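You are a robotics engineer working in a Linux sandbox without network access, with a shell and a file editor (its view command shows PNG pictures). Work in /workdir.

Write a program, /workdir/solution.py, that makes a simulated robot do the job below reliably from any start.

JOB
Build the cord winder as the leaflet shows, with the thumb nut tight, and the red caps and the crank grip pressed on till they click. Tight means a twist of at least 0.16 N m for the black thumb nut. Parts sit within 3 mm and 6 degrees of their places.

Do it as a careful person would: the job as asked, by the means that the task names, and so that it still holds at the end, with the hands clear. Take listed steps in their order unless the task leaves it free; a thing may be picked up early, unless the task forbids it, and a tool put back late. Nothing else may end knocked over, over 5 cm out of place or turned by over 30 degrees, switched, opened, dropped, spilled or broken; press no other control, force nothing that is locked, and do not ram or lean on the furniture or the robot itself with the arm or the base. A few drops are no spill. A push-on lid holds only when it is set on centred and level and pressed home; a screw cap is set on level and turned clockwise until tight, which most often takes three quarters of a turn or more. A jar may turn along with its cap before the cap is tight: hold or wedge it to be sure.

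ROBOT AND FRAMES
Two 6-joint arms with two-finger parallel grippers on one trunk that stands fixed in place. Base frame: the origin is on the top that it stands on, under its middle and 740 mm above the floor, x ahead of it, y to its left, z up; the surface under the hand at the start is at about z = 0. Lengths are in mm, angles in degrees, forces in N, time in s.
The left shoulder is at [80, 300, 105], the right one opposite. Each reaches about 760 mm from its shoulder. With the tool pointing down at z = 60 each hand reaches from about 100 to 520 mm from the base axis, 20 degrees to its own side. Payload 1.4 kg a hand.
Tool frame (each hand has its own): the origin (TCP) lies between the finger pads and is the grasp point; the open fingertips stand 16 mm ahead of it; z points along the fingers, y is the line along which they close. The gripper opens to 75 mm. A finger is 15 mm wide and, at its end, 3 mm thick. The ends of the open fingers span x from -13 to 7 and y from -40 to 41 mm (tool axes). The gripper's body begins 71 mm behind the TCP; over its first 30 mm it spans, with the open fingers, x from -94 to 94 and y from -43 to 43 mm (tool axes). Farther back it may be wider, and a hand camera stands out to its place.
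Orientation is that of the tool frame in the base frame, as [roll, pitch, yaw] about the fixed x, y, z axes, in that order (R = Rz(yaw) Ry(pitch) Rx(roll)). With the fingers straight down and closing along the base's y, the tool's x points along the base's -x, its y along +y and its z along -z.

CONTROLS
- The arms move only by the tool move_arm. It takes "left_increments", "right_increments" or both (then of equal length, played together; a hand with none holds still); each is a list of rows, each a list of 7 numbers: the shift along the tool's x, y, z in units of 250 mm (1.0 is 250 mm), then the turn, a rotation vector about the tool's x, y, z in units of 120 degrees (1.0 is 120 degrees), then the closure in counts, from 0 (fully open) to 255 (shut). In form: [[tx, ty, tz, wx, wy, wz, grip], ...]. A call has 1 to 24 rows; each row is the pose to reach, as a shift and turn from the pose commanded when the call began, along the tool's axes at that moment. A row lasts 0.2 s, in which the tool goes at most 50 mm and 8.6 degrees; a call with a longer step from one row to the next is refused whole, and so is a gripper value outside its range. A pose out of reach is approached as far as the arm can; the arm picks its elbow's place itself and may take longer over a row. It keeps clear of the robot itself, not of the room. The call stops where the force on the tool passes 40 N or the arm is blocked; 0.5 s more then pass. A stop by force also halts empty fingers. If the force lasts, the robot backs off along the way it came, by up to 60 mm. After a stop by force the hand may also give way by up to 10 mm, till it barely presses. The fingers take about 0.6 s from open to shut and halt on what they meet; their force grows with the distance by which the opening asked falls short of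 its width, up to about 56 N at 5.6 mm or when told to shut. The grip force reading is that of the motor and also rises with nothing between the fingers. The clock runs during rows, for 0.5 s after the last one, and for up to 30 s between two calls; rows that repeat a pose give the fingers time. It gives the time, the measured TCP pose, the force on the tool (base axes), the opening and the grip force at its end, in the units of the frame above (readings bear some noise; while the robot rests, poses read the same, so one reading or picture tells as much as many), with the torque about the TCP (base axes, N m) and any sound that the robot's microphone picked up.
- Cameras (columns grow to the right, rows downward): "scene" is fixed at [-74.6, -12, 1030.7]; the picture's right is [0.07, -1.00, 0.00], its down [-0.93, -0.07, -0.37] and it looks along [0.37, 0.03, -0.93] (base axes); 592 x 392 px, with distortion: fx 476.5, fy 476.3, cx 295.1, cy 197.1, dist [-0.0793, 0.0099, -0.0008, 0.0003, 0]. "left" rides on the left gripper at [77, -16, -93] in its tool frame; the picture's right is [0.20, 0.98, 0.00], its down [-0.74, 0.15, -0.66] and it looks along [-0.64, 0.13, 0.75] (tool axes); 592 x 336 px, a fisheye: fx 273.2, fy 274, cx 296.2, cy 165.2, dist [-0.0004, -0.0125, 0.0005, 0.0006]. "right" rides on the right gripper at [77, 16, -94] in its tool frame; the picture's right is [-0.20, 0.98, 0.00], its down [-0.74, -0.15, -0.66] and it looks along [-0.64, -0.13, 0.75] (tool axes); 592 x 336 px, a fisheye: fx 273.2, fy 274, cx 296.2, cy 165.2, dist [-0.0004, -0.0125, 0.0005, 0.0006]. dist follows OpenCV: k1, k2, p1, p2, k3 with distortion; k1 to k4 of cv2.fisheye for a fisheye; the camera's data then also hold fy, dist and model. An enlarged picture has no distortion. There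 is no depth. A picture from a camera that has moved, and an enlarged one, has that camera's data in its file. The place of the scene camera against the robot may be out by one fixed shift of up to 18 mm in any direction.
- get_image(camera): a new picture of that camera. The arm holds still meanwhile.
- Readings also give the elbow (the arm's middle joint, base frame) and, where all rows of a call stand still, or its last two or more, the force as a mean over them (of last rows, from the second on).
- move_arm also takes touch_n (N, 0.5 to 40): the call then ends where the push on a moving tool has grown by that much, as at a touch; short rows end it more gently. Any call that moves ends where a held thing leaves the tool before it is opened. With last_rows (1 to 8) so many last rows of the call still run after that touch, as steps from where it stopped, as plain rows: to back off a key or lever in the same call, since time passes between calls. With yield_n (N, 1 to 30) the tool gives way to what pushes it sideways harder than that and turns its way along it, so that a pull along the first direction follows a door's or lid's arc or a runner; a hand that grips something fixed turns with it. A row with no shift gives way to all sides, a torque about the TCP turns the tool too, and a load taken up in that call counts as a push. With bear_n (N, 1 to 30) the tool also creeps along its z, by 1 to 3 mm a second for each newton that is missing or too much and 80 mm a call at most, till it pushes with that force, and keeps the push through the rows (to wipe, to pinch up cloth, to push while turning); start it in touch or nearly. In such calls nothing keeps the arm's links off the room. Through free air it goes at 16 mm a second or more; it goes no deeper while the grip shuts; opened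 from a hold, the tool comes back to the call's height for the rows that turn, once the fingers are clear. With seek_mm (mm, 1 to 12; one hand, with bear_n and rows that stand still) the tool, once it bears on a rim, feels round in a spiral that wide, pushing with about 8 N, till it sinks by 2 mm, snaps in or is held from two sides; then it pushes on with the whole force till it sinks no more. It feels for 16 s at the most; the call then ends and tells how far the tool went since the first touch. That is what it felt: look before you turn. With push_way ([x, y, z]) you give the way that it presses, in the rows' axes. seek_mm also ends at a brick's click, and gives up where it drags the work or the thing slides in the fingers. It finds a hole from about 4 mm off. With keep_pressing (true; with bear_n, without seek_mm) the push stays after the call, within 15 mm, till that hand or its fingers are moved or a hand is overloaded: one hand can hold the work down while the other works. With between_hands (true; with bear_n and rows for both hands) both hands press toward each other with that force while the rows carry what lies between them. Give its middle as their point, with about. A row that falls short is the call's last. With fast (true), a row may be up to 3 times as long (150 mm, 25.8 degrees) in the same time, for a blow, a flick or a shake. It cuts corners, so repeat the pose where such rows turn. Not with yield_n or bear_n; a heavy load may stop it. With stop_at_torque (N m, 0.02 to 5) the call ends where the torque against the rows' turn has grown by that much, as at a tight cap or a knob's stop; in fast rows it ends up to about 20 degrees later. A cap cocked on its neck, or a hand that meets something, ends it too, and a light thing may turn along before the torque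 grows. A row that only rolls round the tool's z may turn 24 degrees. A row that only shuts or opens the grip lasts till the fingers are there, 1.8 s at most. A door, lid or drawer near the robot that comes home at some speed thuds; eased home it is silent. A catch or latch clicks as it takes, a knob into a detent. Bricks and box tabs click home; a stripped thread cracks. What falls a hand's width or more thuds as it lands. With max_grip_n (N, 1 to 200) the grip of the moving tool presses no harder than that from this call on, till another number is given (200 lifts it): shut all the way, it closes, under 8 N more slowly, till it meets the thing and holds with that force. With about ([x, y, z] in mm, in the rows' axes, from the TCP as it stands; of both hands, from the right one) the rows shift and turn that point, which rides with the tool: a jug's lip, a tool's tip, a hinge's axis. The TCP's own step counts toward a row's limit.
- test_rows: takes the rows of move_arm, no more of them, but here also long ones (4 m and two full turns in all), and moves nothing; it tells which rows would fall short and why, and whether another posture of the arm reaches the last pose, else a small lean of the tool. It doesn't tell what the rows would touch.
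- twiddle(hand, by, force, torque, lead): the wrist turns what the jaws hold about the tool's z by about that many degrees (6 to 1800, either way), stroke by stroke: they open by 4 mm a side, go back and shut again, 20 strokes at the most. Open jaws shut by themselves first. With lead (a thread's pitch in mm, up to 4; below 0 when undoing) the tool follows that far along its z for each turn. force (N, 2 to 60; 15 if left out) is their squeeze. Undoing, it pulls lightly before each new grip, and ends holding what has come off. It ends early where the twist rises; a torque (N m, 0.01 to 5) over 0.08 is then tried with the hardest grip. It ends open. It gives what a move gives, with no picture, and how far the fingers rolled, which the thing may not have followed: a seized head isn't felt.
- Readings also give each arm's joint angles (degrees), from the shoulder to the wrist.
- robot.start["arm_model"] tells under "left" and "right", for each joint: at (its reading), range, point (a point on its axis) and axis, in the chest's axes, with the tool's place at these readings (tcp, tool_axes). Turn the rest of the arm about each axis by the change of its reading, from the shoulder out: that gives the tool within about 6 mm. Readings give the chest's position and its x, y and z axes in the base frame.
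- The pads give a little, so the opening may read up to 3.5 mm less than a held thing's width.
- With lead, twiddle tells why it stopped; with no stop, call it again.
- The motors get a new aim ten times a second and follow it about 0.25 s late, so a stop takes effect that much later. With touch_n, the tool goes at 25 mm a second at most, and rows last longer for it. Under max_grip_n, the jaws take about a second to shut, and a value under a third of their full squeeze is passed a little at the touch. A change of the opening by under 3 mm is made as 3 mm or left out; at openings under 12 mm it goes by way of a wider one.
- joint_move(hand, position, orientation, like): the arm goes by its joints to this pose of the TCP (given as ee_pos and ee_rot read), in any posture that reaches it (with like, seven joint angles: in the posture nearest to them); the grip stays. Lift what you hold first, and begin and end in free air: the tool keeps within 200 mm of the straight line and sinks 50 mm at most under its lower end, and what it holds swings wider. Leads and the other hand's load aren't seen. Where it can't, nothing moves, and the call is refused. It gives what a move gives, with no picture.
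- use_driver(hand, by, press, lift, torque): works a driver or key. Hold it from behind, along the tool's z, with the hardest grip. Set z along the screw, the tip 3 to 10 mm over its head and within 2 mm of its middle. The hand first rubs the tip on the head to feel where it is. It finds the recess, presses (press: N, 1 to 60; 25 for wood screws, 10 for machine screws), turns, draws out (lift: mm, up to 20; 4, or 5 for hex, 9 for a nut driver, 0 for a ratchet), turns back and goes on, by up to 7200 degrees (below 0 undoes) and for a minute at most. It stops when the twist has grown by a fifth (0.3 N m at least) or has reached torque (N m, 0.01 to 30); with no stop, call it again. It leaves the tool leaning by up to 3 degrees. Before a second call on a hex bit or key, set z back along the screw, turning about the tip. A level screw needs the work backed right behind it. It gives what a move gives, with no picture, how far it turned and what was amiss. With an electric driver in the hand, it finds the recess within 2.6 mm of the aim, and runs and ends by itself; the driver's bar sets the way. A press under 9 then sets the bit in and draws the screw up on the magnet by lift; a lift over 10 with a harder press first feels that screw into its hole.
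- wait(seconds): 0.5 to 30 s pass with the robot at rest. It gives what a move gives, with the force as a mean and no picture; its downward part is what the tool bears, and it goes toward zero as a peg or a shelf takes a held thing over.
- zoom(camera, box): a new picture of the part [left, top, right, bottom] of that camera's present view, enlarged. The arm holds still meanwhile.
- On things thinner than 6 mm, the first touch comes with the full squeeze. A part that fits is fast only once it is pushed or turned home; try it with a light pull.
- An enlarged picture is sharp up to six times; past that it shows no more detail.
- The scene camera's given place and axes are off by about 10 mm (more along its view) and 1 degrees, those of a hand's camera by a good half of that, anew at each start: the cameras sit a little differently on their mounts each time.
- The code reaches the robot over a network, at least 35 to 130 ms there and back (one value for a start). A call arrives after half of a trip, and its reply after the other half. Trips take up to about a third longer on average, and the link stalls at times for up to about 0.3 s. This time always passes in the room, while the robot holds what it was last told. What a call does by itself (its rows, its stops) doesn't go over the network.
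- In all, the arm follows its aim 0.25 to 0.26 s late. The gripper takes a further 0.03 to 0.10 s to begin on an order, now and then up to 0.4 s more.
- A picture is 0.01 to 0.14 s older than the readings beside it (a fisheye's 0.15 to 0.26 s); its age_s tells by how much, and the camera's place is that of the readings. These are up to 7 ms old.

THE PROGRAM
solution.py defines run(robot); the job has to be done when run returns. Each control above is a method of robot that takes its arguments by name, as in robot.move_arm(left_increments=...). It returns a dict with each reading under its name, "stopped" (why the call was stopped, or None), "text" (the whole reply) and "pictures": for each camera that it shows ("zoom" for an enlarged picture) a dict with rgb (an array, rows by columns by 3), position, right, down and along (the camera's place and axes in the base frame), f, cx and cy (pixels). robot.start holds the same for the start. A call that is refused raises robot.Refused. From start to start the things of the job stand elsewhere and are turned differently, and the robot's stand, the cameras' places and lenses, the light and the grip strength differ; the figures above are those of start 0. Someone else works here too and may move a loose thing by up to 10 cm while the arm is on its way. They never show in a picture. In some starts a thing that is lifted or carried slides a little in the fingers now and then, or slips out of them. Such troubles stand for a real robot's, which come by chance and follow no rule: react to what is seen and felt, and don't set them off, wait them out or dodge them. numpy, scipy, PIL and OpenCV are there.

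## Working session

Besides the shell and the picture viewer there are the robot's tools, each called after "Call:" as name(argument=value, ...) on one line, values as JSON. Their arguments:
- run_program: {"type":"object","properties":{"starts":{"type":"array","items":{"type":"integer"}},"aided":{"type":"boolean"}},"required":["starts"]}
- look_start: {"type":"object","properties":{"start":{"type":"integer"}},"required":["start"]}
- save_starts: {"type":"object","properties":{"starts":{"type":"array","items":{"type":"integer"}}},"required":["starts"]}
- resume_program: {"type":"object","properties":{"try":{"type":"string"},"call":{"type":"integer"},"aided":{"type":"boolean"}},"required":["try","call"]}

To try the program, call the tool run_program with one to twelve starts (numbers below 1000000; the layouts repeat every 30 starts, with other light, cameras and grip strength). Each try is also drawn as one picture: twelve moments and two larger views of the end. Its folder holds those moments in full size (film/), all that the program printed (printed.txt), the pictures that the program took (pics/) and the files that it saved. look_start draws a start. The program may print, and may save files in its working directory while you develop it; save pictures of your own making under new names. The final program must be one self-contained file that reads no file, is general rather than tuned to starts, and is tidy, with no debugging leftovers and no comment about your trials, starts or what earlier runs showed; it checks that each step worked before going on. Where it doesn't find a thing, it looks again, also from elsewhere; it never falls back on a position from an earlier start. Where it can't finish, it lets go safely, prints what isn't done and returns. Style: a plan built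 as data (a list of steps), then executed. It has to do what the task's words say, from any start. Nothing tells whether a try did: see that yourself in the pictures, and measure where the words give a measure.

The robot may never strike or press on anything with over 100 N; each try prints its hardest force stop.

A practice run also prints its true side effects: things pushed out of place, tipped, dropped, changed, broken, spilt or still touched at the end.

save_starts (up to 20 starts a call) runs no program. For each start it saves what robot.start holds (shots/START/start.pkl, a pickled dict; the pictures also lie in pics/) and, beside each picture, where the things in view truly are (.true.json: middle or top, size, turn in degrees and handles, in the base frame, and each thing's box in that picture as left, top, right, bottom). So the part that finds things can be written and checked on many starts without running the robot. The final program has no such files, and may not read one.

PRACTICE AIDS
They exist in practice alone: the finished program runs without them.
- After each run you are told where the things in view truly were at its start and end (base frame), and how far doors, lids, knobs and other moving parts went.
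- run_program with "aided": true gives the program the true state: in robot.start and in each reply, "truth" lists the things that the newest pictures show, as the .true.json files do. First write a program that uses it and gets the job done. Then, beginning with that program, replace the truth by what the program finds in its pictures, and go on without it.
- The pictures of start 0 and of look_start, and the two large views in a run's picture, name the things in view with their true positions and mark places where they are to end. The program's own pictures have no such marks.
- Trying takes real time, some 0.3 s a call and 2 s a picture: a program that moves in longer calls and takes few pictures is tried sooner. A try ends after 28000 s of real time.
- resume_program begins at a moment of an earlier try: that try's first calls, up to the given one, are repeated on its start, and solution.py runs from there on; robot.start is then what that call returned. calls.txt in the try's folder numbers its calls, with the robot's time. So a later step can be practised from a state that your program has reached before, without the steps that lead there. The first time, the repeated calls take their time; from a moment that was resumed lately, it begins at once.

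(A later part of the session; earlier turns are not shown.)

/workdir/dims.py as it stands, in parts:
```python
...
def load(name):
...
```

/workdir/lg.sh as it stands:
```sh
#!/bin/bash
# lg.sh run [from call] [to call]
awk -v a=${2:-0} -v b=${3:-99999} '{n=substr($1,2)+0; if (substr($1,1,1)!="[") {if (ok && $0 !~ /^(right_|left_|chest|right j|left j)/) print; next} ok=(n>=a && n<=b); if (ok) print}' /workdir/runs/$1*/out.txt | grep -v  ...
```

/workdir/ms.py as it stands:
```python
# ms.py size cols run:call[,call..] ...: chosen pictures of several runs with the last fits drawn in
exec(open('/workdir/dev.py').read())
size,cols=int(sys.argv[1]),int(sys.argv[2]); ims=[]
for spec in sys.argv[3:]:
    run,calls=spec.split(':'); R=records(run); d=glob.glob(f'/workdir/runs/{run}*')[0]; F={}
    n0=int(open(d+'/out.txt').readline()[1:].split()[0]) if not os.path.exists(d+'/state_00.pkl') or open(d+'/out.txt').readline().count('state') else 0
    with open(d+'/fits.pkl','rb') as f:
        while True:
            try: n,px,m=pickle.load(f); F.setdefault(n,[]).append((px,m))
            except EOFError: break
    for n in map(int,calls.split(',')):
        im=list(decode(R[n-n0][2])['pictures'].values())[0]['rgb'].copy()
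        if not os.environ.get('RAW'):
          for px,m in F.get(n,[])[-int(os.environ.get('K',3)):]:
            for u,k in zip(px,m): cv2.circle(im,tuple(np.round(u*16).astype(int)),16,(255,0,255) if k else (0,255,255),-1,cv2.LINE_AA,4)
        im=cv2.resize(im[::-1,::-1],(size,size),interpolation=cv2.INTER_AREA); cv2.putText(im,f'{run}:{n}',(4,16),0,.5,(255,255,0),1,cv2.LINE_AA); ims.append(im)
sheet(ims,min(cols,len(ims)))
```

```bash
cd /workdir && echo == 5; ./lg.sh 025_start5 200 470 | grep -v '^\S* \S* held' | cut -c1-170 | head -230
```

```text
== 5
[200 255] PLUNGE orange disc 140.8 [-0.47 -1.25 -4.76] F [-1.0, 0.8, -2.0] BLOCKED
[201 257] PLUNGE orange disc 140.8 [-0.26 -0.65 -9.76] F [-2.3, 3.1, -2.3] 
[203 258] fixture q 0.59 n 34 [ 0.08 -0.82  1.07] [-0.05 -0.01 -0.04] turn 0
[203 258] miss [-0.71  0.65] gap 1.8
[204 260] PLUNGE orange disc 126.7 [-1.22  0.4  -5.25] F [-0.8, 1.1, -1.8] BLOCKED
[205 262] PLUNGE orange disc 126.7 [-0.6  -0.47 -8.95] F [-0.6, 0.8, -1.7] 
[206 266] lowered to seat+31.4: +28.2 [-0.92  0.23] F [2.4, -2.6, -1.1] w 29.4
[210 272] fixture q 0.77 n 380 [-0.67 -0.19 -0.33] [-0.14 -0.11 -0.06] turn 0
[210 272] SEATED orange disc q 0.80 +0.8
[210 272] state 6 saved at call 210
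[210 272] STEP blue peg 1 left [ 69.21 272.42] tilt 20 bearings -15 -7 rating -2.0
[213 275] sight blue peg [ 0.19 -0.74  0.8 ] merit 0.83 q 0.92
[213 275] sight blue peg [-0.16 -0.85  0.92] merit 0.80 q 0.87
[213 275] sight blue peg [ 0.16 -0.72  1.12] merit 0.80 q 0.89
[215 278] sight blue peg [-0.85 -1.09  1.57] merit 0.52 q 0.92
[218 281] closed 18.9 [ 0.42 -0.35  1.34]
[222 288] fixture q 0.74 n 352 [-1.14 -1.35  1.29] [-0.   -0.33  0.06] turn 0
[224 291] fixture q 0.76 n 452 [0.01 0.29 0.52] [ 0.22 -0.08  0.23] turn 0
[224 291] miss [-0.02 -0.71] gap 3.8
[225 293] PLUNGE blue peg 1 23.5 [ 0.66  0.51 -6.46] F [-2.7, 3.5, -1.3] 
[226 294] lowered to seat-1.0: -0.7 [ 1.34 -0.12] F [3.6, -4.1, 1.2] w 18.9
[230 298] fixture q 0.71 n 404 [ 0.63  0.27 -1.13] [ 0.01 -0.07  0.16] turn 0
[230 298] SEATED blue peg 1 q 0.88 -0.9
[230 298] state 7 saved at call 230
[230 298] STEP blue peg 2 left [ 67.32 223.14] tilt 20 bearings -23 -63 rating -1.4
[233 303] sight blue peg [-0.64 -1.43  0.19] merit 0.82 q 0.89
[233 303] sight blue peg [-0.46 -1.32  0.8 ] merit 0.83 q 0.91
[235 305] sight blue peg [-0.05 -0.21  0.31] merit 0.55 q 0.75
[237 308] closed 18.9 [ 0.11 -0.19  0.75]
[241 316] fixture q 0.75 n 527 [-2.22 -1.44  1.26] [-0.12 -0.04 -0.09] turn 0
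[243 320] fixture q 0.69 n 761 [-0.32  0.66 -0.62] [-0.23 -0.29  0.13] turn 0
[243 320] miss [ 0.44 -0.41] gap 6.9
[244 322] PLUNGE blue peg 2 23.5 [ 0.4  -0.28 -5.69] F [-1.3, 2.6, 0.3] 
[245 323] lowered to seat-1.0: -0.4 [ 0.94 -1.17] F [4.1, -3.3, 2.4] w 18.9
[249 327] fixture q 0.63 n 664 [ 0.68  0.18 -0.63] [-1.01 -0.31 -0.14] turn 0
[249 327] SEATED blue peg 2 q 0.85 +0.2
[249 327] state 8 saved at call 249
[249 327] STEP blue peg 3 left [101.32 331.59] tilt 20 bearings -5 -62 rating -0.2
[252 334] sight blue peg [ 0.18 -2.26  0.87] merit 0.79 q 0.92
[252 334] sight blue peg [-1.12 -1.96  0.89] merit 0.80 q 0.85
[254 336] sight blue peg [-0.19 -0.25  1.35] merit 0.50 q 0.74
[257 340] closed 18.9 [-1.24  0.07 -0.96]
[261 346] fixture q 0.65 n 550 [-1.66 -0.67  0.8 ] [-0.06 -0.14 -0.18] turn 5
[263 350] fixture q 0.60 n 513 [ 0.3  -0.35 -0.91] [-0.45 -0.01 -0.01] turn 0
[263 350] miss [-0.09  0.95] gap 4.8
[265 352] fixture q 0.57 n 521 [ 0.5  -0.16 -0.64] [-0.28 -0.33  0.05] turn 0
[265 352] miss [0.19 0.08] gap 4.0
[266 354] PLUNGE blue peg 3 23.5 [ 0.92 -0.27 -1.47] F [-2.6, 2.1, 0.9] BLOCKED
[267 356] PLUNGE blue peg 3 23.5 [ 0.75 -0.94 -1.58] F [0.0, 0.4, 2.6] BLOCKED
[269 358] fixture q 0.58 n 520 [ 1.    0.48 -1.26] [-0.58 -0.18  0.3 ] turn 0
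[269 358] miss [-0.53  1.43] gap 4.4
[271 360] fixture q 0.53 n 551 [ 0.69 -0.33 -0.4 ] [-0.09  0.16 -0.14] turn 0
[271 360] miss [-0.57  0.37] gap 3.5
[272 362] PLUNGE blue peg 3 23.5 [-0.56 -0.33 -1.64] F [-3.6, 3.0, -0.4] BLOCKED
[273 364] PLUNGE blue peg 3 23.5 [-0.49 -1.06 -1.94] F [-2.8, 2.4, 1.1] BLOCKED
[275 366] fixture q 0.53 n 556 [ 0.71 -0.56 -1.04] [-0.53 -0.2   0.05] turn 0
[275 366] miss [-0.98  0.43] gap 3.6
[277 368] fixture q 0.53 n 556 [ 0.46 -0.55 -1.58] [-0.42 -0.13  0.09] turn 0
[277 368] miss [-0.72  0.55] gap 4.7
[279 370] fixture q 0.50 n 561 [ 0.33 -0.26 -0.35] [-0.14  0.17 -0.04] turn 0
[279 370] miss [-0.87  0.59] gap 3.9
[281 372] fixture q 0.59 n 527 [ 0.67 -0.47 -1.31] [-0.5  -0.34  0.06] turn 0
[281 372] miss [ 0.25 -0.75] gap 4.2
[282 375] PLUNGE blue peg 3 23.5 [ 1.04 -0.6  -1.46] F [-3.9, 2.0, -0.5] BLOCKED
[283 377] PLUNGE blue peg 3 23.5 [ 1.05 -0.87 -1.66] F [-2.6, 1.6, 1.6] BLOCKED
[285 378] fixture q 0.57 n 521 [ 0.51 -0.23 -1.03] [-0.48 -0.11  0.03] turn 0
[285 378] miss [0.12 0.77] gap 4.5
[286 381] PLUNGE blue peg 3 23.5 [-1.06 -0.45 -1.8 ] F [-0.7, -0.2, 1.5] BLOCKED
[287 383] PLUNGE blue peg 3 23.5 [-1.17 -0.94 -2.1 ] F [-2.7, 1.9, 2.1] BLOCKED
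[289 385] fixture q 0.56 n 537 [ 0.46 -0.73 -1.1 ] [-0.24 -0.23 -0.09] turn 0
[289 385] miss [-0.27  1.5 ] gap 6.2
[291 387] fixture q 0.55 n 567 [ 0.53 -0.44 -1.24] [-0.49 -0.17  0.  ] turn 0
[291 387] miss [-0.1  -0.41] gap 6.1
[292 389] PLUNGE blue peg 3 23.5 [ 0.77 -0.15 -1.79] F [-1.1, 0.7, 1.6] BLOCKED
[293 391] PLUNGE blue peg 3 23.5 [ 1.08 -0.22 -1.88] F [-0.5, 0.4, 3.1] BLOCKED
[295 393] fixture q 0.57 n 556 [ 0.53 -0.96 -0.85] [-0.45 -0.2  -0.03] turn 0
[295 393] miss [ 0.09 -1.66] gap 4.0
[297 395] fixture q 0.50 n 565 [-0.13 -0.89 -0.32] [-0.24 -0.43 -0.13] turn 0
[297 395] miss [0.61 0.52] gap 4.5
[298 397] PLUNGE blue peg 3 23.5 [ 0.04 -1.17 -1.93] F [-1.5, 0.6, 1.2] BLOCKED
[299 399] PLUNGE blue peg 3 23.5 [-0.59 -2.07 -2.14] F [-0.7, 1.0, 2.5] BLOCKED
[301 401] fixture q 0.53 n 564 [ 0.76 -0.62 -1.42] [-0.33 -0.01  0.03] turn 0
[301 401] miss [-3.57 -1.13] gap 7.4
[303 403] fixture q 0.55 n 565 [-0.35 -0.68 -0.45] [-0.16  0.21 -0.04] turn 0
[303 403] miss [-0.2  -1.57] gap 6.9
[305 405] fixture q 0.52 n 574 [ 0.82 -0.66 -0.78] [-0.46 -0.05  0.  ] turn 0
[305 405] miss [-0.01  0.89] gap 7.0
[306 408] PLUNGE blue peg 3 23.5 [ 1.22 -2.72 -2.11] F [-1.9, 1.2, 1.9] BLOCKED
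[307 410] PLUNGE blue peg 3 23.5 [ 1.06 -2.99 -2.42] F [-2.0, 1.5, 2.7] BLOCKED
[309 412] fixture q 0.60 n 518 [ 1.06  0.29 -1.26] [-0.36 -0.09  0.04] turn 0
[309 412] miss [0.   1.57] gap 6.4
[311 414] fixture q 0.54 n 557 [ 0.13 -0.35 -0.59] [-0.11  0.38 -0.02] turn 0
[311 414] miss [0.91 0.17] gap 5.5
[313 416] fixture q 0.56 n 546 [ 0.68 -0.03 -0.94] [-0.45 -0.01  0.01] turn 0
[313 416] miss [ 0.24 -0.28] gap 5.4
[314 418] PLUNGE blue peg 3 23.5 [-0.44  1.36 -1.79] F [-2.1, 2.2, 0.3] BLOCKED
[315 420] PLUNGE blue peg 3 23.5 [ 0.3   1.23 -1.88] F [-2.4, 2.0, 1.5] BLOCKED
[315 420] TROUBLE the blue peg doesn't go onto its post 
[315 420] state 8 saved at call 315
[319 429] put down blue peg [ 49.73 287.9    1.4 ] lean 0.5
[322 432] STEP blue peg 3 left [ 49.73 287.9 ] tilt 27 bearings 7 -52 rating -0.4
[325 435] sight blue peg [ 1.68 -0.27  0.14] merit 0.82 q 0.92
[325 435] sight blue peg [ 0.55 -1.24  1.08] merit 0.80 q 0.91
[327 437] sight blue peg [-1.1   1.3   0.97] merit 0.53 q 0.93
[329 440] closed 18.9 [-0.52 -1.04  0.29]
[333 445] fixture q 0.55 n 475 [-1.39 -2.34  0.53] [-0.03  0.03 -0.28] turn 0
[335 449] fixture q 0.52 n 475 [ 0.82 -0.16 -1.13] [-0.24 -0.17  0.11] turn 0
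[335 449] miss [ 0.7  -1.43] gap 7.4
[337 451] fixture q 0.53 n 480 [ 0.68  0.4  -0.09] [-0.24 -0.38  0.09] turn 0
[337 451] miss [0.51 2.11] gap 6.9
[339 453] fixture q 0.53 n 472 [ 0.54 -0.58 -0.84] [-0.17 -0.45  0.03] turn 0
[339 453] miss [0.58 0.02] gap 7.3
[340 455] PLUNGE blue peg 3 23.5 [ 1.28 -0.55 -1.79] F [-2.7, 2.1, 2.0] BLOCKED
[341 458] PLUNGE blue peg 3 23.5 [ 1.89 -2.03 -1.77] F [-2.0, 0.3, 2.8] BLOCKED
[343 459] fixture q 0.54 n 462 [ 1.39  0.27 -0.66] [-0.24 -0.41  0.15] turn 0
[343 459] miss [0.97 0.72] gap 2.4
[345 461] fixture q 0.53 n 464 [ 0.24 -0.9  -1.04] [-0.28 -0.35 -0.  ] turn 0
[345 461] miss [ 0.81 -0.25] gap 2.8
[346 464] PLUNGE blue peg 3 23.5 [-0.54  1.13 -6.46] F [-2.1, 0.9, -1.1] 
[347 465] lowered to seat-1.0: -0.3 [0.45 0.08] F [2.8, -2.8, 1.5] w 18.9
[351 469] fixture q 0.41 n 433 [ 0.29 -0.29 -0.34] [-0.37 -1.15 -0.23] turn 0
[351 469] SEATED blue peg 3 q 0.91 +0.4
[351 469] state 9 saved at call 351
[351 469] STEP blue peg 4 left [132.06 223.36] tilt 20 bearings -19 -46 rating -0.0
[354 474] sight blue peg [-1.58 -0.36  1.21] merit 0.82 q 0.93
[356 475] sight blue peg [-0.17 -0.4   1.43] merit 0.51 q 0.76
[360 480] closed 18.9 [ 0.87 -0.41  2.3 ]
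[365 490] fixture q 0.58 n 584 [-1.54 -0.46  0.57] [-0.11 -0.09  0.04] turn 0
[367 494] fixture q 0.55 n 733 [-0.4  -0.25 -0.01] [ 0.31  0.19 -0.  ] turn 0
[367 494] miss [-1.03 -1.16] gap 6.7
[369 496] fixture q 0.60 n 702 [-0.1   0.86  0.42] [-0.06  0.15  0.08] turn 0
[369 496] miss [0.88 0.06] gap 7.1
[371 498] fixture q 0.53 n 727 [-0.4   0.34  0.57] [-0.11  0.13 -0.12] turn 0
[371 498] miss [-1.28 -0.88] gap 6.6
[373 500] fixture q 0.58 n 699 [0.1  0.07 0.3 ] [-0.21  0.1   0.14] turn 0
[373 500] miss [-1.51  1.47] gap 6.6
[375 502] fixture q 0.59 n 697 [-0.24  0.65  0.3 ] [ 0.04  0.14 -0.09] turn 0
[375 502] miss [ 3.21 -1.4 ] gap 7.3
[377 504] fixture q 0.58 n 707 [-0.72  0.31  0.56] [-0.1   0.2  -0.05] turn 0
[377 504] miss [-1.08 -0.1 ] gap 6.5
[379 506] fixture q 0.60 n 699 [0.41 0.37 0.3 ] [-0.01  0.2   0.04] turn 0
[379 506] miss [ 1.38 -0.11] gap 7.1
[380 509] PLUNGE blue peg 4 23.5 [-0.12 -0.5  -7.42] F [-0.8, 0.4, 0.5] 
[381 510] lowered to seat-1.0: +0.1 [ 1.49 -0.25] F [3.8, -3.9, 1.8] w 18.9
[385 514] fixture q 0.55 n 716 [ 1.35  0.58 -0.83] [-0.2  -0.54 -0.18] turn 0
[385 514] SEATED blue peg 4 q 0.88 +0.4
[385 514] state 10 saved at call 385
[385 514] STEP blue peg 5 left [218.45 261.24] tilt 20 bearings -12 -5 rating -0.8
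[388 521] sight blue peg [-0.83 -2.84  2.49] merit 0.83 q 0.89
[390 523] sight blue peg [-0.   -0.77  1.92] merit 0.51 q 0.72
[394 528] closed 18.9 [-0.12  0.69  0.85]
[399 536] fixture q 0.54 n 423 [-0.35 -0.51  0.47] [ 0.41 -0.35  0.22] turn 0
[401 540] fixture q 0.55 n 466 [-0.73 -0.09  0.64] [0.19 0.06 0.36] turn 0
[401 540] miss [-1.51  0.08] gap 6.3
[403 542] fixture q 0.55 n 457 [-0.57 -0.06  1.11] [-0.03  0.33  0.3 ] turn 0
[403 542] miss [-1.59 -0.03] gap 5.8
[405 544] fixture q 0.50 n 465 [-0.06 -0.1   0.01] [ 0.36 -0.25  0.11] turn 0
[405 544] miss [0.64 0.12] gap 6.4
[406 547] PLUNGE blue peg 5 23.5 [ 0.01 -0.46 -7.79] F [-1.1, 0.5, 0.2] 
[407 548] lowered to seat-1.0: -0.2 [-0.14 -0.96] F [1.7, -1.1, 0.0] w 18.9
[411 552] fixture q 0.61 n 455 [-0.86 -0.55  0.41] [ 0.28 -0.13  0.13] turn 0
[411 552] SEATED blue peg 5 q 0.90 +0.3
[411 552] state 11 saved at call 411
[411 552] STEP blue peg 6 left [184.1   86.93] tilt 27 bearings -31 -33 rating -2.2
[414 557] sight blue peg [ 0.19 -2.25  2.48] merit 0.76 q 0.85
[414 557] sight black thumb nut [ 1.34 -1.89  2.58] merit 0.54 q 0.71
[414 557] sight white ring [ 0.72 -1.59  2.75] merit 0.43 q 0.74
[416 560] sight blue peg [ 0.39 -0.84  0.77] merit 0.63 q 0.73
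[418 562] closed 18.9 [ 1.78 -1.87  2.29]
[423 572] fixture q 0.57 n 640 [-0.42 -0.59  0.61] [ 0.1   0.03 -0.31] turn 0
[425 576] fixture q 0.56 n 833 [-0.16  0.03 -0.03] [-0.56 -0.26  0.07] turn 0
[425 576] miss [-1.11 -0.08] gap 6.3
[427 578] fixture q 0.57 n 835 [0.01 0.24 0.12] [-0.34 -0.09  0.04] turn 0
[427 578] miss [-0.5  -0.55] gap 6.5
[428 580] PLUNGE blue peg 6 23.5 [-0.18  1.98 -7.74] F [0.7, -0.6, 0.8] 
[429 581] lowered to seat-1.0: +0.4 [ 0.53 -0.75] F [2.0, -3.5, 1.4] w 18.9
[433 586] fixture q 0.57 n 917 [0.28 0.74 0.62] [-0.19  0.1  -0.11] turn 0
[433 586] SEATED blue peg 6 q 0.92 +0.5
[433 586] state 12 saved at call 433
[443 586] STEP yellow disc right [-109.74 -276.97] tilt 27 bearings -42 57 rating -2.1
[447 595] sight yellow disc [ 0.04 -0.98  0.62] merit 0.84 q 0.86
[449 596] sight yellow disc [ 0.08 -0.24  1.14] merit 0.81 q 0.83
[451 599] closed 28.8 [-0.99  0.12 -1.1 ]
[455 607] fixture q 0.54 n 118 [-0.32  2.84  1.29] [-0.36 -0.04 -0.44] turn 0
[457 610] fixture q 0.55 n 93 [ 0.07  0.07 -0.08] [-0.09  0.02 -0.09] turn 0
[457 610] miss [-3.17 -0.08] gap -1.5
[459 612] fixture q 0.56 n 108 [ 0.87 -0.96 -0.3 ] [ 0.12  0.02 -0.02] turn 0
[459 612] miss [-0.85  0.64] gap 6.4
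[460 614] PLUNGE yellow disc 140.8 [-0.32  0.91 -8.75] F [-1.0, -1.9, -1.3] 
[462 616] fixture q 0.51 n 105 [-0.24 -0.69 -0.23] [-0.04 -0.23  0.05] turn 0
[462 616] miss [-0.53  0.42] gap -0.3
[463 618] PLUNGE yellow disc 126.7 [-0.59 -0.06 -3.09] F [-1.1, -0.4, -1.0] BLOCKED
[464 620] PLUNGE yellow disc 126.7 [-0.34 -0.12 -6.61] F [-0.5, -1.7, -1.3] 
[465 623] lowered to seat-1.0: +11.0 [ 0.35 -0.38] F [1.2, 1.8, 5.8] w 28.6
[466 624] lowered to seat-6.0: +10.0 [1.06 0.13] F [0.4, 1.6, 9.5] w 28.6
[467 625] lowered to seat-12.0: +9.7 [1.25 0.51] F [0.2, 0.1, 12.0] w 28.6
```

```bash
cd /workdir && grep -n '^\[24[0-9] \|^\[26[0-5] \|^\[35[01] ' runs/025_start5/out.txt | cut -c1-160; K=2 python3 ms.py 560 3 025_start5:243,249,261,263,265,351
```

```text
178:[241 316] held q 0.88 (0, 0.5) change [ 0.12 -0.24 -0.15] [ 0.06 -0.58 -0.02] at [12.65 -0.09 40.86] lean 0.4 w 18.9
179:[241 316] fixture q 0.75 n 527 [-2.22 -1.44  1.26] [-0.12 -0.04 -0.09] turn 0
180:[241 316]    reel q 0.84 [-0.13  0.12  0.34] [ 0.18  0.2  -0.42]
181:[243 320] held q 0.80 (0, 0.5) change [-0.05  0.05 -0.11] [ 0.04 -0.04  0.  ] at [12.59 -0.04 40.75] lean 0.2 w 18.9
182:[243 320] fixture q 0.69 n 761 [-0.32  0.66 -0.62] [-0.23 -0.29  0.13] turn 0
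183:[243 320]    reel q 0.77 [0.02 0.03 0.7 ] [ 0.48  0.18 -0.25]
184:[243 320] miss [ 0.44 -0.41] gap 6.9
185:[244 322] PLUNGE blue peg 2 23.5 [ 0.4  -0.28 -5.69] F [-1.3, 2.6, 0.3] 
186:[245 323] lowered to seat-1.0: -0.4 [ 0.94 -1.17] F [4.1, -3.3, 2.4] w 18.9
187:[249 327] fixture q 0.63 n 664 [ 0.68  0.18 -0.63] [-1.01 -0.31 -0.14] turn 0
188:[249 327]    reel q 0.78 [-0.6   0.73  0.45] [-0.24 -0.25  2.15]
189:[249 327] SEATED blue peg 2 q 0.85 +0.2
190:[249 327] state 8 saved at call 249
191:[249 327] STEP blue peg 3 left [101.32 331.59] tilt 20 bearings -5 -62 rating -0.2
197:[261 346] held q 0.93 (0, 0.5) change [-0.07 -0.14  0.21] [ 0.09  0.09 -0.03] at [ 9.53 -0.04 40.44] lean 0.3 w 18.9
198:[261 346] fixture q 0.65 n 550 [-1.66 -0.67  0.8 ] [-0.06 -0.14 -0.18] turn 5
199:[261 346]    reel q 0.51 [-0.14 -0.02  0.47] [ 0.41 -0.16  0.03]
200:[263 350] held q 0.93 (0, 0.5) change [ 0.1   0.11 -0.25] [-0.06 -0.12  0.02] at [ 9.64  0.07 40.19] lean 0.5 w 18.9
201:[263 350] fixture q 0.60 n 513 [ 0.3  -0.35 -0.91] [-0.45 -0.01 -0.01] turn 0
202:[263 350]    reel q 0.53 [-0.2   0.2   0.77] [0.33 0.32 1.71]
203:[263 350] miss [-0.09  0.95] gap 4.8
204:[265 352] held q 0.96 (0, 0.5) change [-0.01  0.03  0.02] [-0.01  0.02  0.  ] at [ 9.63  0.09 40.2 ] lean 0.7 w 18.9
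205:[265 352] fixture q 0.57 n 521 [ 0.5  -0.16 -0.64] [-0.28 -0.33  0.05] turn 0
206:[265 352]    reel q 0.51 [-0.25  0.28  0.78] [ 0.29  0.41 -0.33]
207:[265 352] miss [0.19 0.08] gap 4.0
328:[351 469] fixture q 0.41 n 433 [ 0.29 -0.29 -0.34] [-0.37 -1.15 -0.23] turn 0
329:[351 469]    reel q 0.40 [ 0.05 -0.05 -0.17] [-0.05 -0.07 -2.53]
330:[351 469] SEATED blue peg 3 q 0.91 +0.4
331:[351 469] state 9 saved at call 351
332:[351 469] STEP blue peg 4 left [132.06 223.36] tilt 20 bearings -19 -46 rating -0.0
```

View /workdir/tmp/a.png

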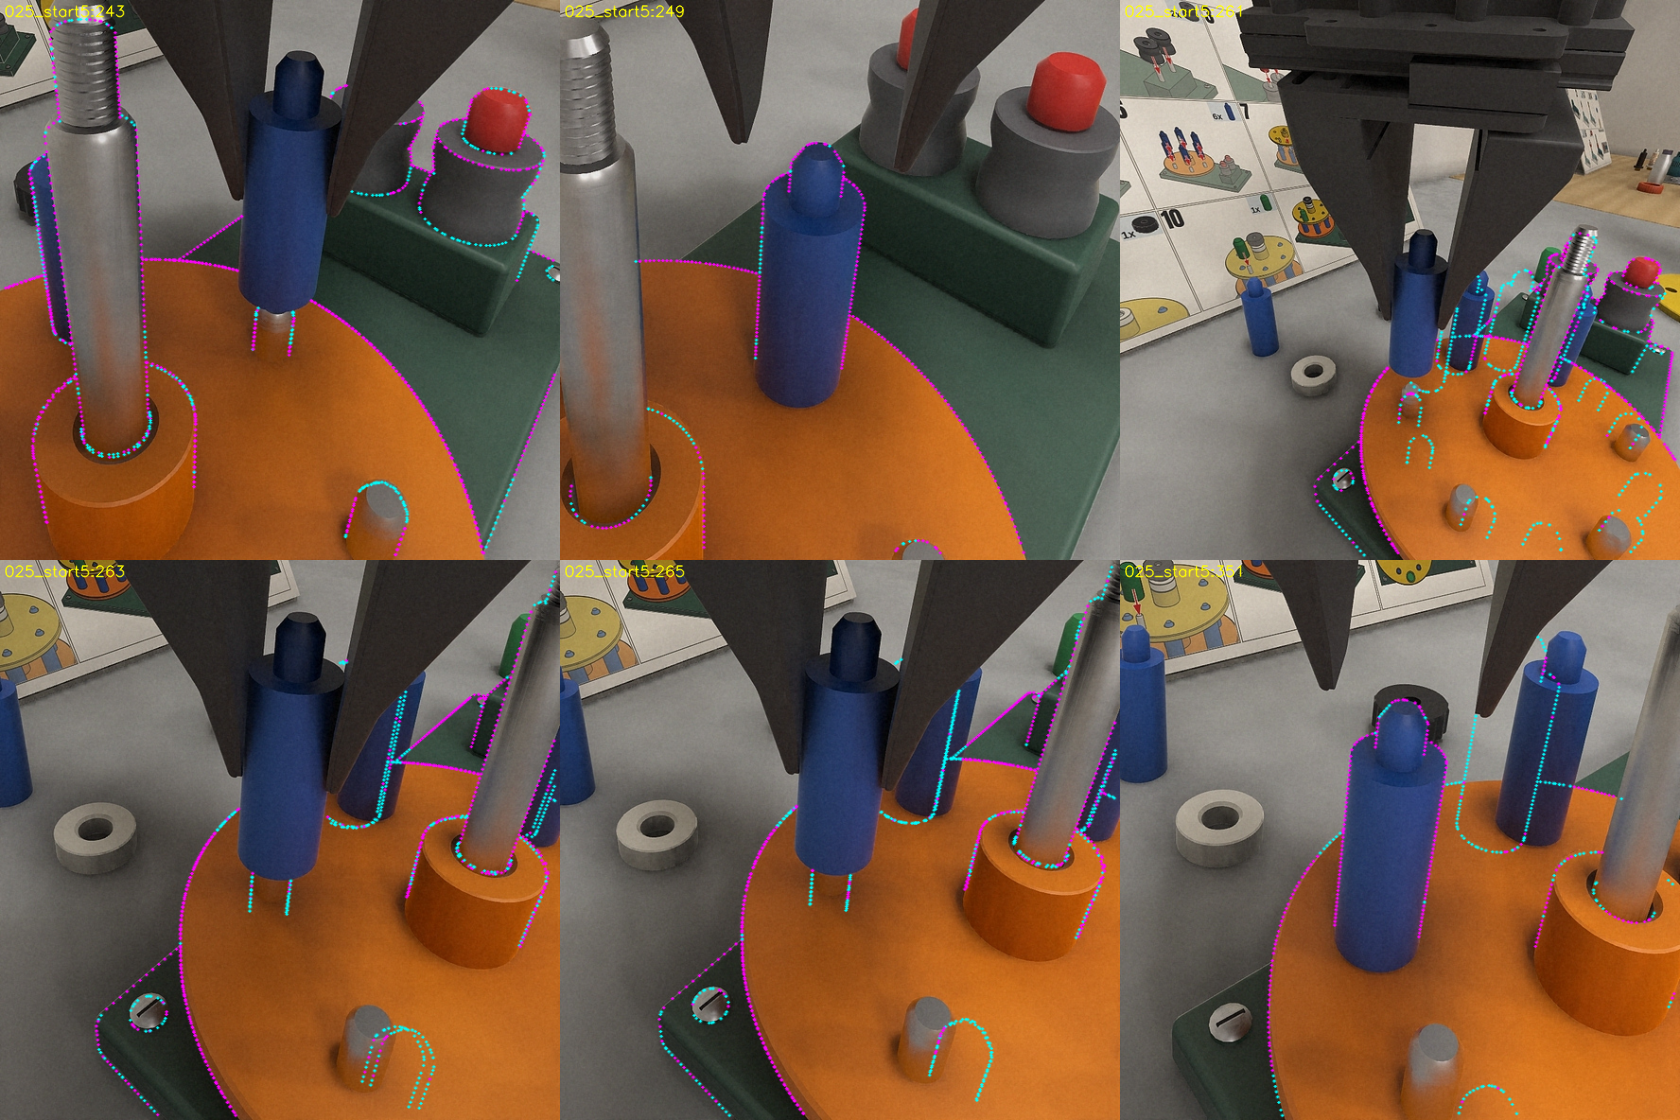

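```bash
cd /workdir && grep -n '^\[16[3-9] \|^\[17[0-9] \|^\[18[0-6] ' runs/025_start9/out.txt | cut -c1-160; K=2 python3 ms.py 450 4 025_start9:165,169,175,178,180,184,202 025_start6:198
```

```text
119:[163 206] closed 28.6 [0.15 0.44 0.49]
120:[165 208] held q 0.65 (13, 4) change [-1.04  0.63  0.25] [-0.2  -1.15  0.02] at [ 1.9   0.2  19.46] lean 0.8 w 28.6
121:[167 212] held q 0.79 (0, 0.5) change [ 1.01 -0.4  -1.1 ] [ 0.28  2.34 -0.1 ] at [ 2.9  -0.2  18.36] lean 2.5 w 28.6
122:[167 212] fixture q 0.68 n 360 [-2.61 -0.86  0.1 ] [-0.17 -0.42 -0.2 ] turn 0
123:[169 214] held q 0.61 (13, 4) change [ 1.18 -0.14 -1.66] [ 0.15  0.47 -0.07] at [ 4.08 -0.34 16.7 ] lean 1.2 w 28.6
124:[169 214] fixture q 0.88 n 280 [0.37 0.2  1.59] [0.13 0.31 0.22] turn 0
125:[169 214] miss [-1.57 -0.1 ] gap 3.5
126:[171 216] held q 0.62 (0, 0.5) change [ 0.31  0.09 -0.44] [-0.12  0.12  0.02] at [ 4.39 -0.25 16.26] lean 0.5 w 28.6
127:[171 216] fixture q 0.90 n 281 [ 0.09 -0.19  0.1 ] [-0.01  0.05 -0.09] turn 0
128:[171 216] miss [-1.77 -0.43] gap 4.0
129:[173 218] held q 0.59 (0, 0.5) change [-0.1  -0.03  0.11] [-0.01 -0.03  0.02] at [ 4.29 -0.27 16.38] lean 0.3 w 28.6
130:[173 218] fixture q 0.91 n 278 [-0.28  0.13 -0.1 ] [ 0.08 -0.01  0.05] turn 0
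131:[173 218] miss [ 1.93 -0.85] gap 4.7
132:[175 220] held q 0.60 (0, 0.5) change [ 0.1   0.05 -0.04] [-0.22  0.08  0.06] at [ 4.39 -0.22 16.34] lean 0.4 w 28.6
133:[175 220] fixture q 0.89 n 281 [ 0.26  0.26 -0.05] [-0.05  0.07  0.02] turn 0
134:[175 220] miss [-0.32 -0.55] gap 4.8
135:[176 222] PLUNGE lower white ring 140.8 [ 0.32  0.34 -7.8 ] F [-1.1, 2.2, -1.0] 
136:[178 223] held q 0.54 (0, 0.5) change [ 0.03 -0.01 -0.19] [-0.03 -0.12  0.02] at [ 4.42 -0.23 16.16] lean 0.4 w 28.6
137:[178 223] fixture q 0.87 n 253 [ 4.65 -3.22 -7.02] [-0.16 -0.35 -0.02] turn 0
138:[178 223] miss [-5.4  1. ] gap 10.3
139:[180 225] held q 0.58 (0, 0.5) change [-0.12 -0.02  0.17] [ 0.25  0.02 -0.13] at [ 4.3  -0.25 16.33] lean 0.7 w 28.6
140:[180 225] fixture q 0.88 n 248 [-3.31  3.43  5.07] [-0.03  0.03 -0.01] turn 0
141:[180 225] miss [0.04 0.17] gap 4.0
142:[181 227] PLUNGE lower white ring 126.7 [-0.19 -0.1   3.78] F [-4.2, 2.7, 5.0] BLOCKED
143:[182 229] PLUNGE lower white ring 126.7 [-0.52 -0.49  3.75] F [-4.1, 4.4, 5.9] BLOCKED
144:[184 231] held q 0.57 (0, 0.5) change [-0.05 -0.13  0.14] [ 0.19  0.15 -0.1 ] at [ 4.25 -0.38 16.47] lean 0.4 w 28.6
145:[184 231] fixture q 0.89 n 254 [ 4.11 -3.58 -5.79] [ 0.1  -0.22  0.02] turn 0
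146:[184 231] miss [-5.29  1.03] gap 10.1
147:[186 233] held q 0.58 (0, 0.5) change [ 0.13  0.1  -0.23] [-0.29  0.02  0.07] at [ 4.38 -0.28 16.24] lean 0.6 w 28.6
148:[186 233] fixture q 0.87 n 255 [-0.03 -0.9  -0.85] [ 0.01 -0.17  0.02] turn 0
149:[186 233] miss [-5.64  0.96] gap 11.0
```

View /workdir/tmp/a.png

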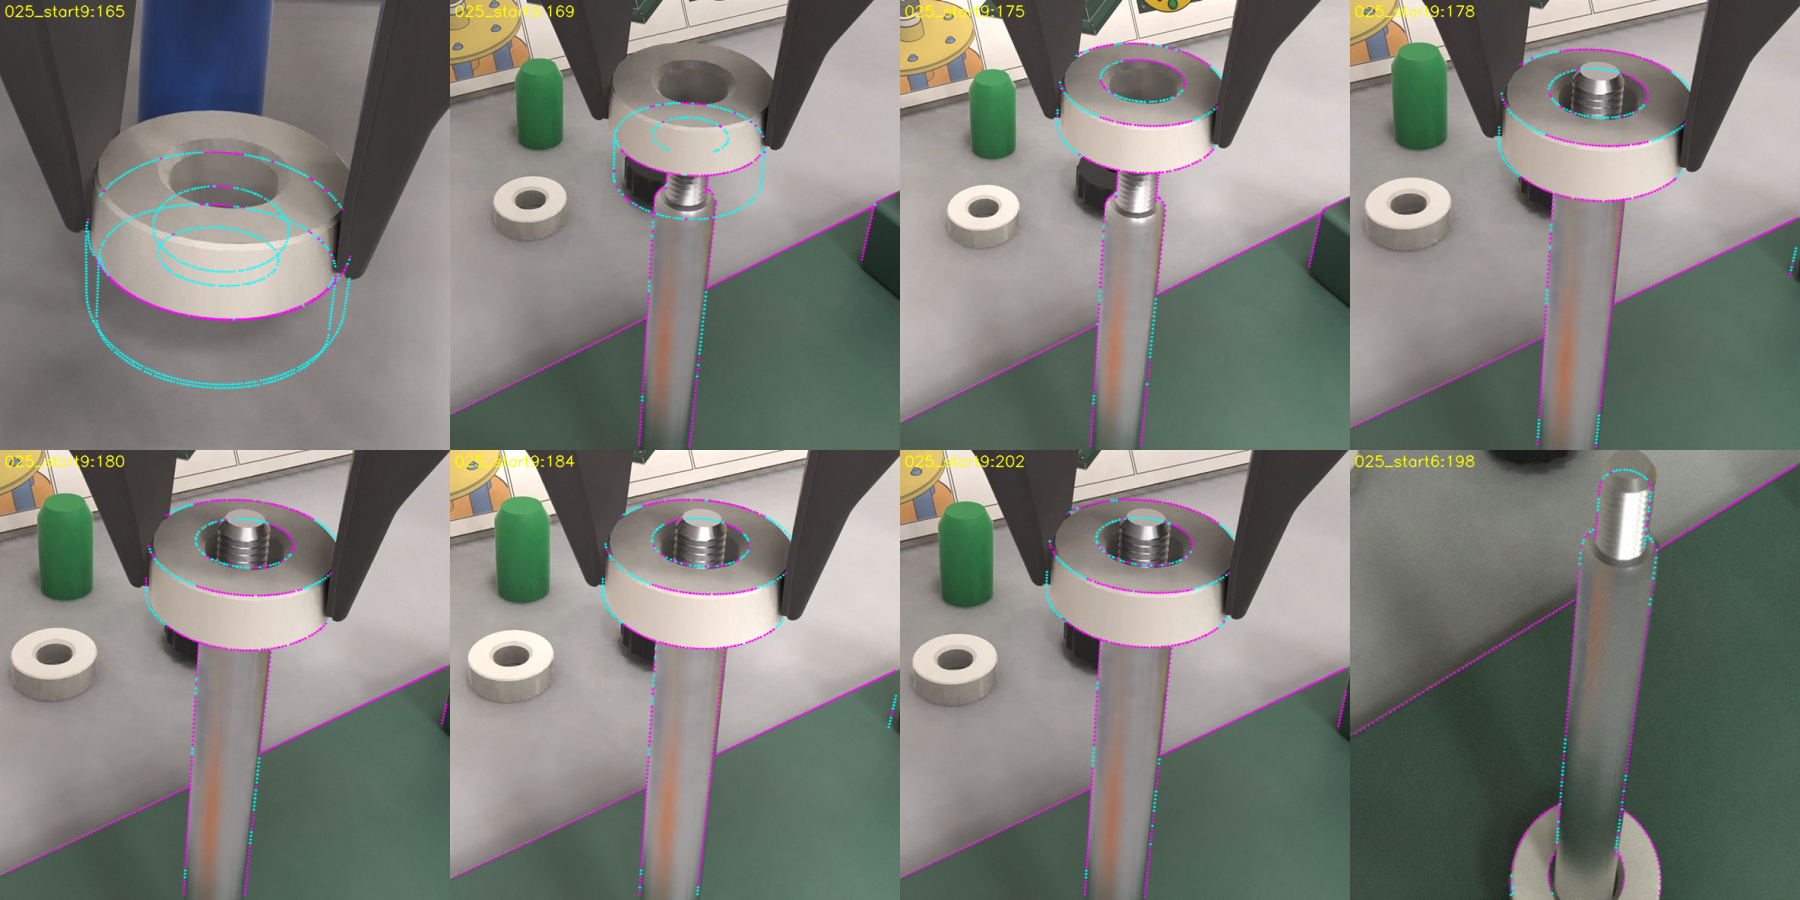

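```bash
cd /workdir && ls runs | tr '\n' ' '; du -sh runs; df -h . | tail -1; python3 - <<'E'
import json,glob
f=sorted(glob.glob('shots/0/pics/*.true.json'))[0]
d=json.load(open(f)); print(f); print(json.dumps(d)[:1500])
E
grep -l truth -r runs/*/calls.txt | head; for s in 1 2 7; do echo == $s; grep -B8 -A8 TROUBLE runs/025_start$s/out.txt | cut -c1-170 | head -30; done
```

```text
001_start0 003_start0 004_start0 004_start7 005_start0 005_start7 006_start1 006_start2 006_start3 006_start4 006_start5 006_start7 007_start0 007_start7 008_start0 009_start0 009_start3 009_start7 010_start0 010_start1 010_start2 010_start3 010_start4 010_start5 010_start6 010_start7 010_start8 010_start9 011_start0 011_start1 011_start2 011_start3 011_start5 011_start7 012_start0 013_start0 014_start0 015_start0 016_start0 017_start0 018_start0 019_start0 020_start0 020_start3 021_start0 022_start0 023_start0 023_start1 023_start2 023_start3 024_start0 024_start1 024_start2 024_start3 024_start4 024_start5 024_start6 024_start7 024_start8 024_start9 025_start0 025_start1 025_start2 025_start3 025_start5 025_start6 025_start7 025_start8 025_start9 2.9G	runs
/dev/vda        252G  4.7G   77G   6% /
shots/0/pics/000_left.true.json
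{"time_s": 0.0, "things": [{"name": "orange disc", "centre": [220.0, 218.0, 16.0], "size": [150.0, 150.0, 32.0], "yaw": -95.0, "tilt": 0, "foot_top_z": [0.0, 32.0], "box": [115, -135, 390, -38]}, {"name": "yellow disc", "centre": [274.0, -310.0, 14.0], "size": [150.0, 150.0, 28.0], "yaw": -92.0, "tilt": 0, "foot_top_z": [0.0, 28.0]}, {"name": "white ring", "centre": [504.0, 40.0, 5.0], "size": [30.0, 30.0, 10.0], "yaw": -77.0, "tilt": 0, "foot_top_z": [0.0, 10.0], "box": [44, 121, 68, 152]}, {"name": "white ring", "centre": [461.0, -28.0, 5.0], "size": [30.0, 30.0, 10.0], "yaw": -55.0, "tilt": 0, "foot_top_z": [0.0, 10.0], "box": [3, 80, 28, 115]}, {"name": "blue peg", "centre": [336.0, 276.0, 31.0], "size": [20.0, 20.0, 62.0], "yaw": -78.0, "tilt": 0, "foot_top_z": [0.0, 62.0], "box": [280, -19, 317, 16]}, {"name": "blue peg", "centre": [398.0, 213.0, 31.0], "size": [20.0, 20.0, 62.0], "yaw": -121.0, "tilt": 0, "foot_top_z": [0.0, 62.0], "box": [160, 43, 211, 94]}, {"name": "blue peg", "centre": [463.0, 133.0, 31.0], "size": [20.0, 20.0, 62.0], "yaw": -80.0, "tilt": 0, "foot_top_z": [0.0, 62.0], "box": [79, 104, 125, 155]}, {"name": "blue peg", "centre": [529.0, 298.0, 31.0], "size": [20.0, 20.0, 62.0], "yaw": -121.0, "tilt": 0, "foot_top_z": [0.0, 62.0], "box": [256, 189, 278, 246]}, {"name": "blue peg", "centre": [468.0, 241.0, 31.0], "size": [20.0, 20.0, 62.0], "yaw": -53.0, "tilt": 0, "foot_top_z": [0.0, 62.0], "box": [204, 128, 231, 149]}, {"name": "blue peg", "centre":
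== 1
[99 114] miss [ 0.57 -0.52] gap 6.0
[100 116] PLUNGE grey roller 2 86.2 [ 0.46 -1.82 -9.31] F [-1.1, -0.6, -0.7] 
[101 119] lowered to seat-1.0: -0.3 [ 0.56 -0.37] F [1.8, 0.6, 0.7] w 32.9
[105 123] fixture q 0.79 n 489 [-0.07 -0.98 -0.59] [-0.06 -0.4  -0.14] turn 0
[105 123] SEATED grey roller 2 q 0.75 +0.1
[105 123] state 2 saved at call 105
[105 123] STEP red cap 1 right [ 133.25 -116.64] tilt 20 bearings 17 28 rating 0.0
[108 127] sight red cap [-11.96  12.14   0.01] merit 0.00 q 0.44
[108 127] TROUBLE a red cap isn't where it was 
[108 127] state 2 saved at call 108
[111 130] red cap 0.43 [  75. -183.    8.] [  79.49 -184.48] 0.61
[111 130] STEP red cap 1 right [  79.49 -184.48] tilt 27 bearings 30 48 rating 0.0
[114 133] sight red cap [ 2.5   0.48 -0.6 ] merit 0.76 q 0.87
[114 133] sight green crank grip [4.17 0.15 1.51] merit 0.54 q 0.87
[116 135] sight red cap [-1.79  0.96  1.26] merit 0.67 q 0.81
[118 137] closed 16.8 [ 0.85  0.13 -0.74]
[120 139] held q 0.85 (0, 0.5) change [ 0.09 -0.6  -0.49] [ 0.44 -0.25 -0.26] at [ 5.11 -0.22 18.55] lean 0.5 w 16.8
== 2
[553 856]    reel q 0.73 [-0.   -0.   -0.01] [-0.   -0.   -0.03]
[553 856] SEATED thumb nut tight q 0.60 -0.6
[553 856] state 16 saved at call 553
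[553 856] STEP green crank grip right [189.71  22.2 ] tilt 20 bearings 30 46 rating -1.6
[556 862] sight green crank grip [-0.03  1.54  2.69] merit 0.46 q 0.64
[558 864] sight green crank grip [0.01 0.2  1.68] merit 0.31 q 0.64
[562 868] closed 21.0 [ 0.35  0.03 -1.43]
[564 869] held q 0.27 (13, 4) change [-3.72 -0.49 -0.94] [ -0.23 -19.38  -0.02] at [ 2.5  -0.34 26.23] lean 19.9 w 21.0
[564 869] TROUBLE the green crank grip can't be made out in the right hand 
[564 869] state 16 saved at call 564
[568 879] put down green crank grip [  65.23 -249.51   -1.43] lean 0.3
[571 882] STEP green crank grip right [  65.23 -249.51] tilt 27 bearings 19 66 rating 0.0
[574 885] sight green crank grip [-0.62 -0.83  0.77] merit 0.66 q 0.92
[576 886] sight green crank grip [ 2.28  2.13 -1.63] merit 0.43 q 0.45
[578 889] closed 21.0 [-0.13  0.06  0.52]
[580 891] held q 0.43 (13, 4) change [-1.14 -0.08  0.32] [-0.14 -2.03  0.07] at [ 7.86 -0.26 28.87] lean 1.7 w 21.0
[582 895] held q 0.88 (0, 0.5) change [ 2.16  0.11 -4.07] [ 0.2   0.51 -0.07] at [10.02 -0.15 24.8 ] lean 0.9 w 21.0
== 7
[73 85] miss [-0.58  0.07] gap 6.0
[74 87] PLUNGE grey roller 1 86.2 [-0.71  0.35 -9.53] F [-2.2, -0.7, -1.0] 
[75 90] lowered to seat-1.0: +0.2 [-0.27  0.1 ] F [2.9, 2.3, 2.3] w 32.0
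[79 94] fixture q 0.73 n 266 [-0.12 -0.2  -0.33] [-0.03 -0.05 -0.17] turn 0
[79 94] SEATED grey roller 1 q 0.77 -0.0
[79 94] state 1 saved at call 79
[79 94] STEP grey roller 2 right [ 109.17 -256.16] tilt 20 bearings -2 12 rating -0.2
[82 98] sight grey roller [40.51  3.03 -0.22] merit 0.00 q 0.14
[82 98] TROUBLE a grey roller isn't where it was 
[82 98] state 1 saved at call 82
[85 102] grey roller 0.37 [  48.  -291.     7.5] [  59.85 -296.62] 0.52
[89 102] STEP grey roller 2 right [  59.85 -296.62] tilt 27 bearings 11 22 rating -0.4
[92 106] sight grey roller [-0.88 -0.36  1.71] merit 0.48 q 0.78
[92 106] sight red cap [1.45 0.85 0.71] merit 0.74 q 0.86
[94 107] sight grey roller [-0.81  1.36  2.65] merit 0.44 q 0.70
[96 110] closed 32.9 [-0.42  0.82 -0.51]
[98 112] held q 0.64 (13, 4) change [-0.47  0.79  0.46] [ 0.15 -0.87 -0.05] at [ 6.84 -0.09 26.43] lean 0.4 w 32.9
--
[401 513] fixture q 0.75 n 15 [-0.72 -0.61  0.58] [0.02 0.03 0.05] turn 0
[401 513] miss [-1.2  -0.02] gap 5.8
[402 515] PLUNGE yellow disc 126.7 [-0.4  -0.52 -7.15] F [-1.9, -1.3, -2.3] 
[403 518] lowered to seat-1.0: +0.8 [-1.08  0.42] F [3.3, 1.9, 1.7] w 29.3
[407 523] fixture q 0.53 n 54 [-1.88 -0.42  1.45] [0.27 0.38 0.25] turn 0
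[407 523]    reel q 0.65 [ 0. -0. -0.] [-0.   -0.   -0.16]
[407 523] SEATED yellow disc q 0.86 -1.3
[407 523] state 13 saved at call 407
[407 523] TROUBLE no hand can take a white ring to its place 
[407 523] state 13 saved at call 407
[407 523] TROUBLE no hand can take a white ring to its place 
[407 523] state 13 saved at call 407
```

```bash
cd /workdir && RAW=1 python3 ms.py 450 4 025_start2:556,558,564,576,580,582 025_start7:395,407; cat runs/025_start2/calls.txt | sed -n 556,566p | cut -c1-200
```

```text
556 861.7 s zoom
557 863.6 s move_arm
558 863.6 s zoom
559 864.9 s move_arm
560 865.8 s move_arm
561 866.8 s move_arm
562 867.9 s move_arm
563 869.1 s move_arm
564 869.2 s zoom
565 870.3 s move_arm
566 876.0 s move_arm
```

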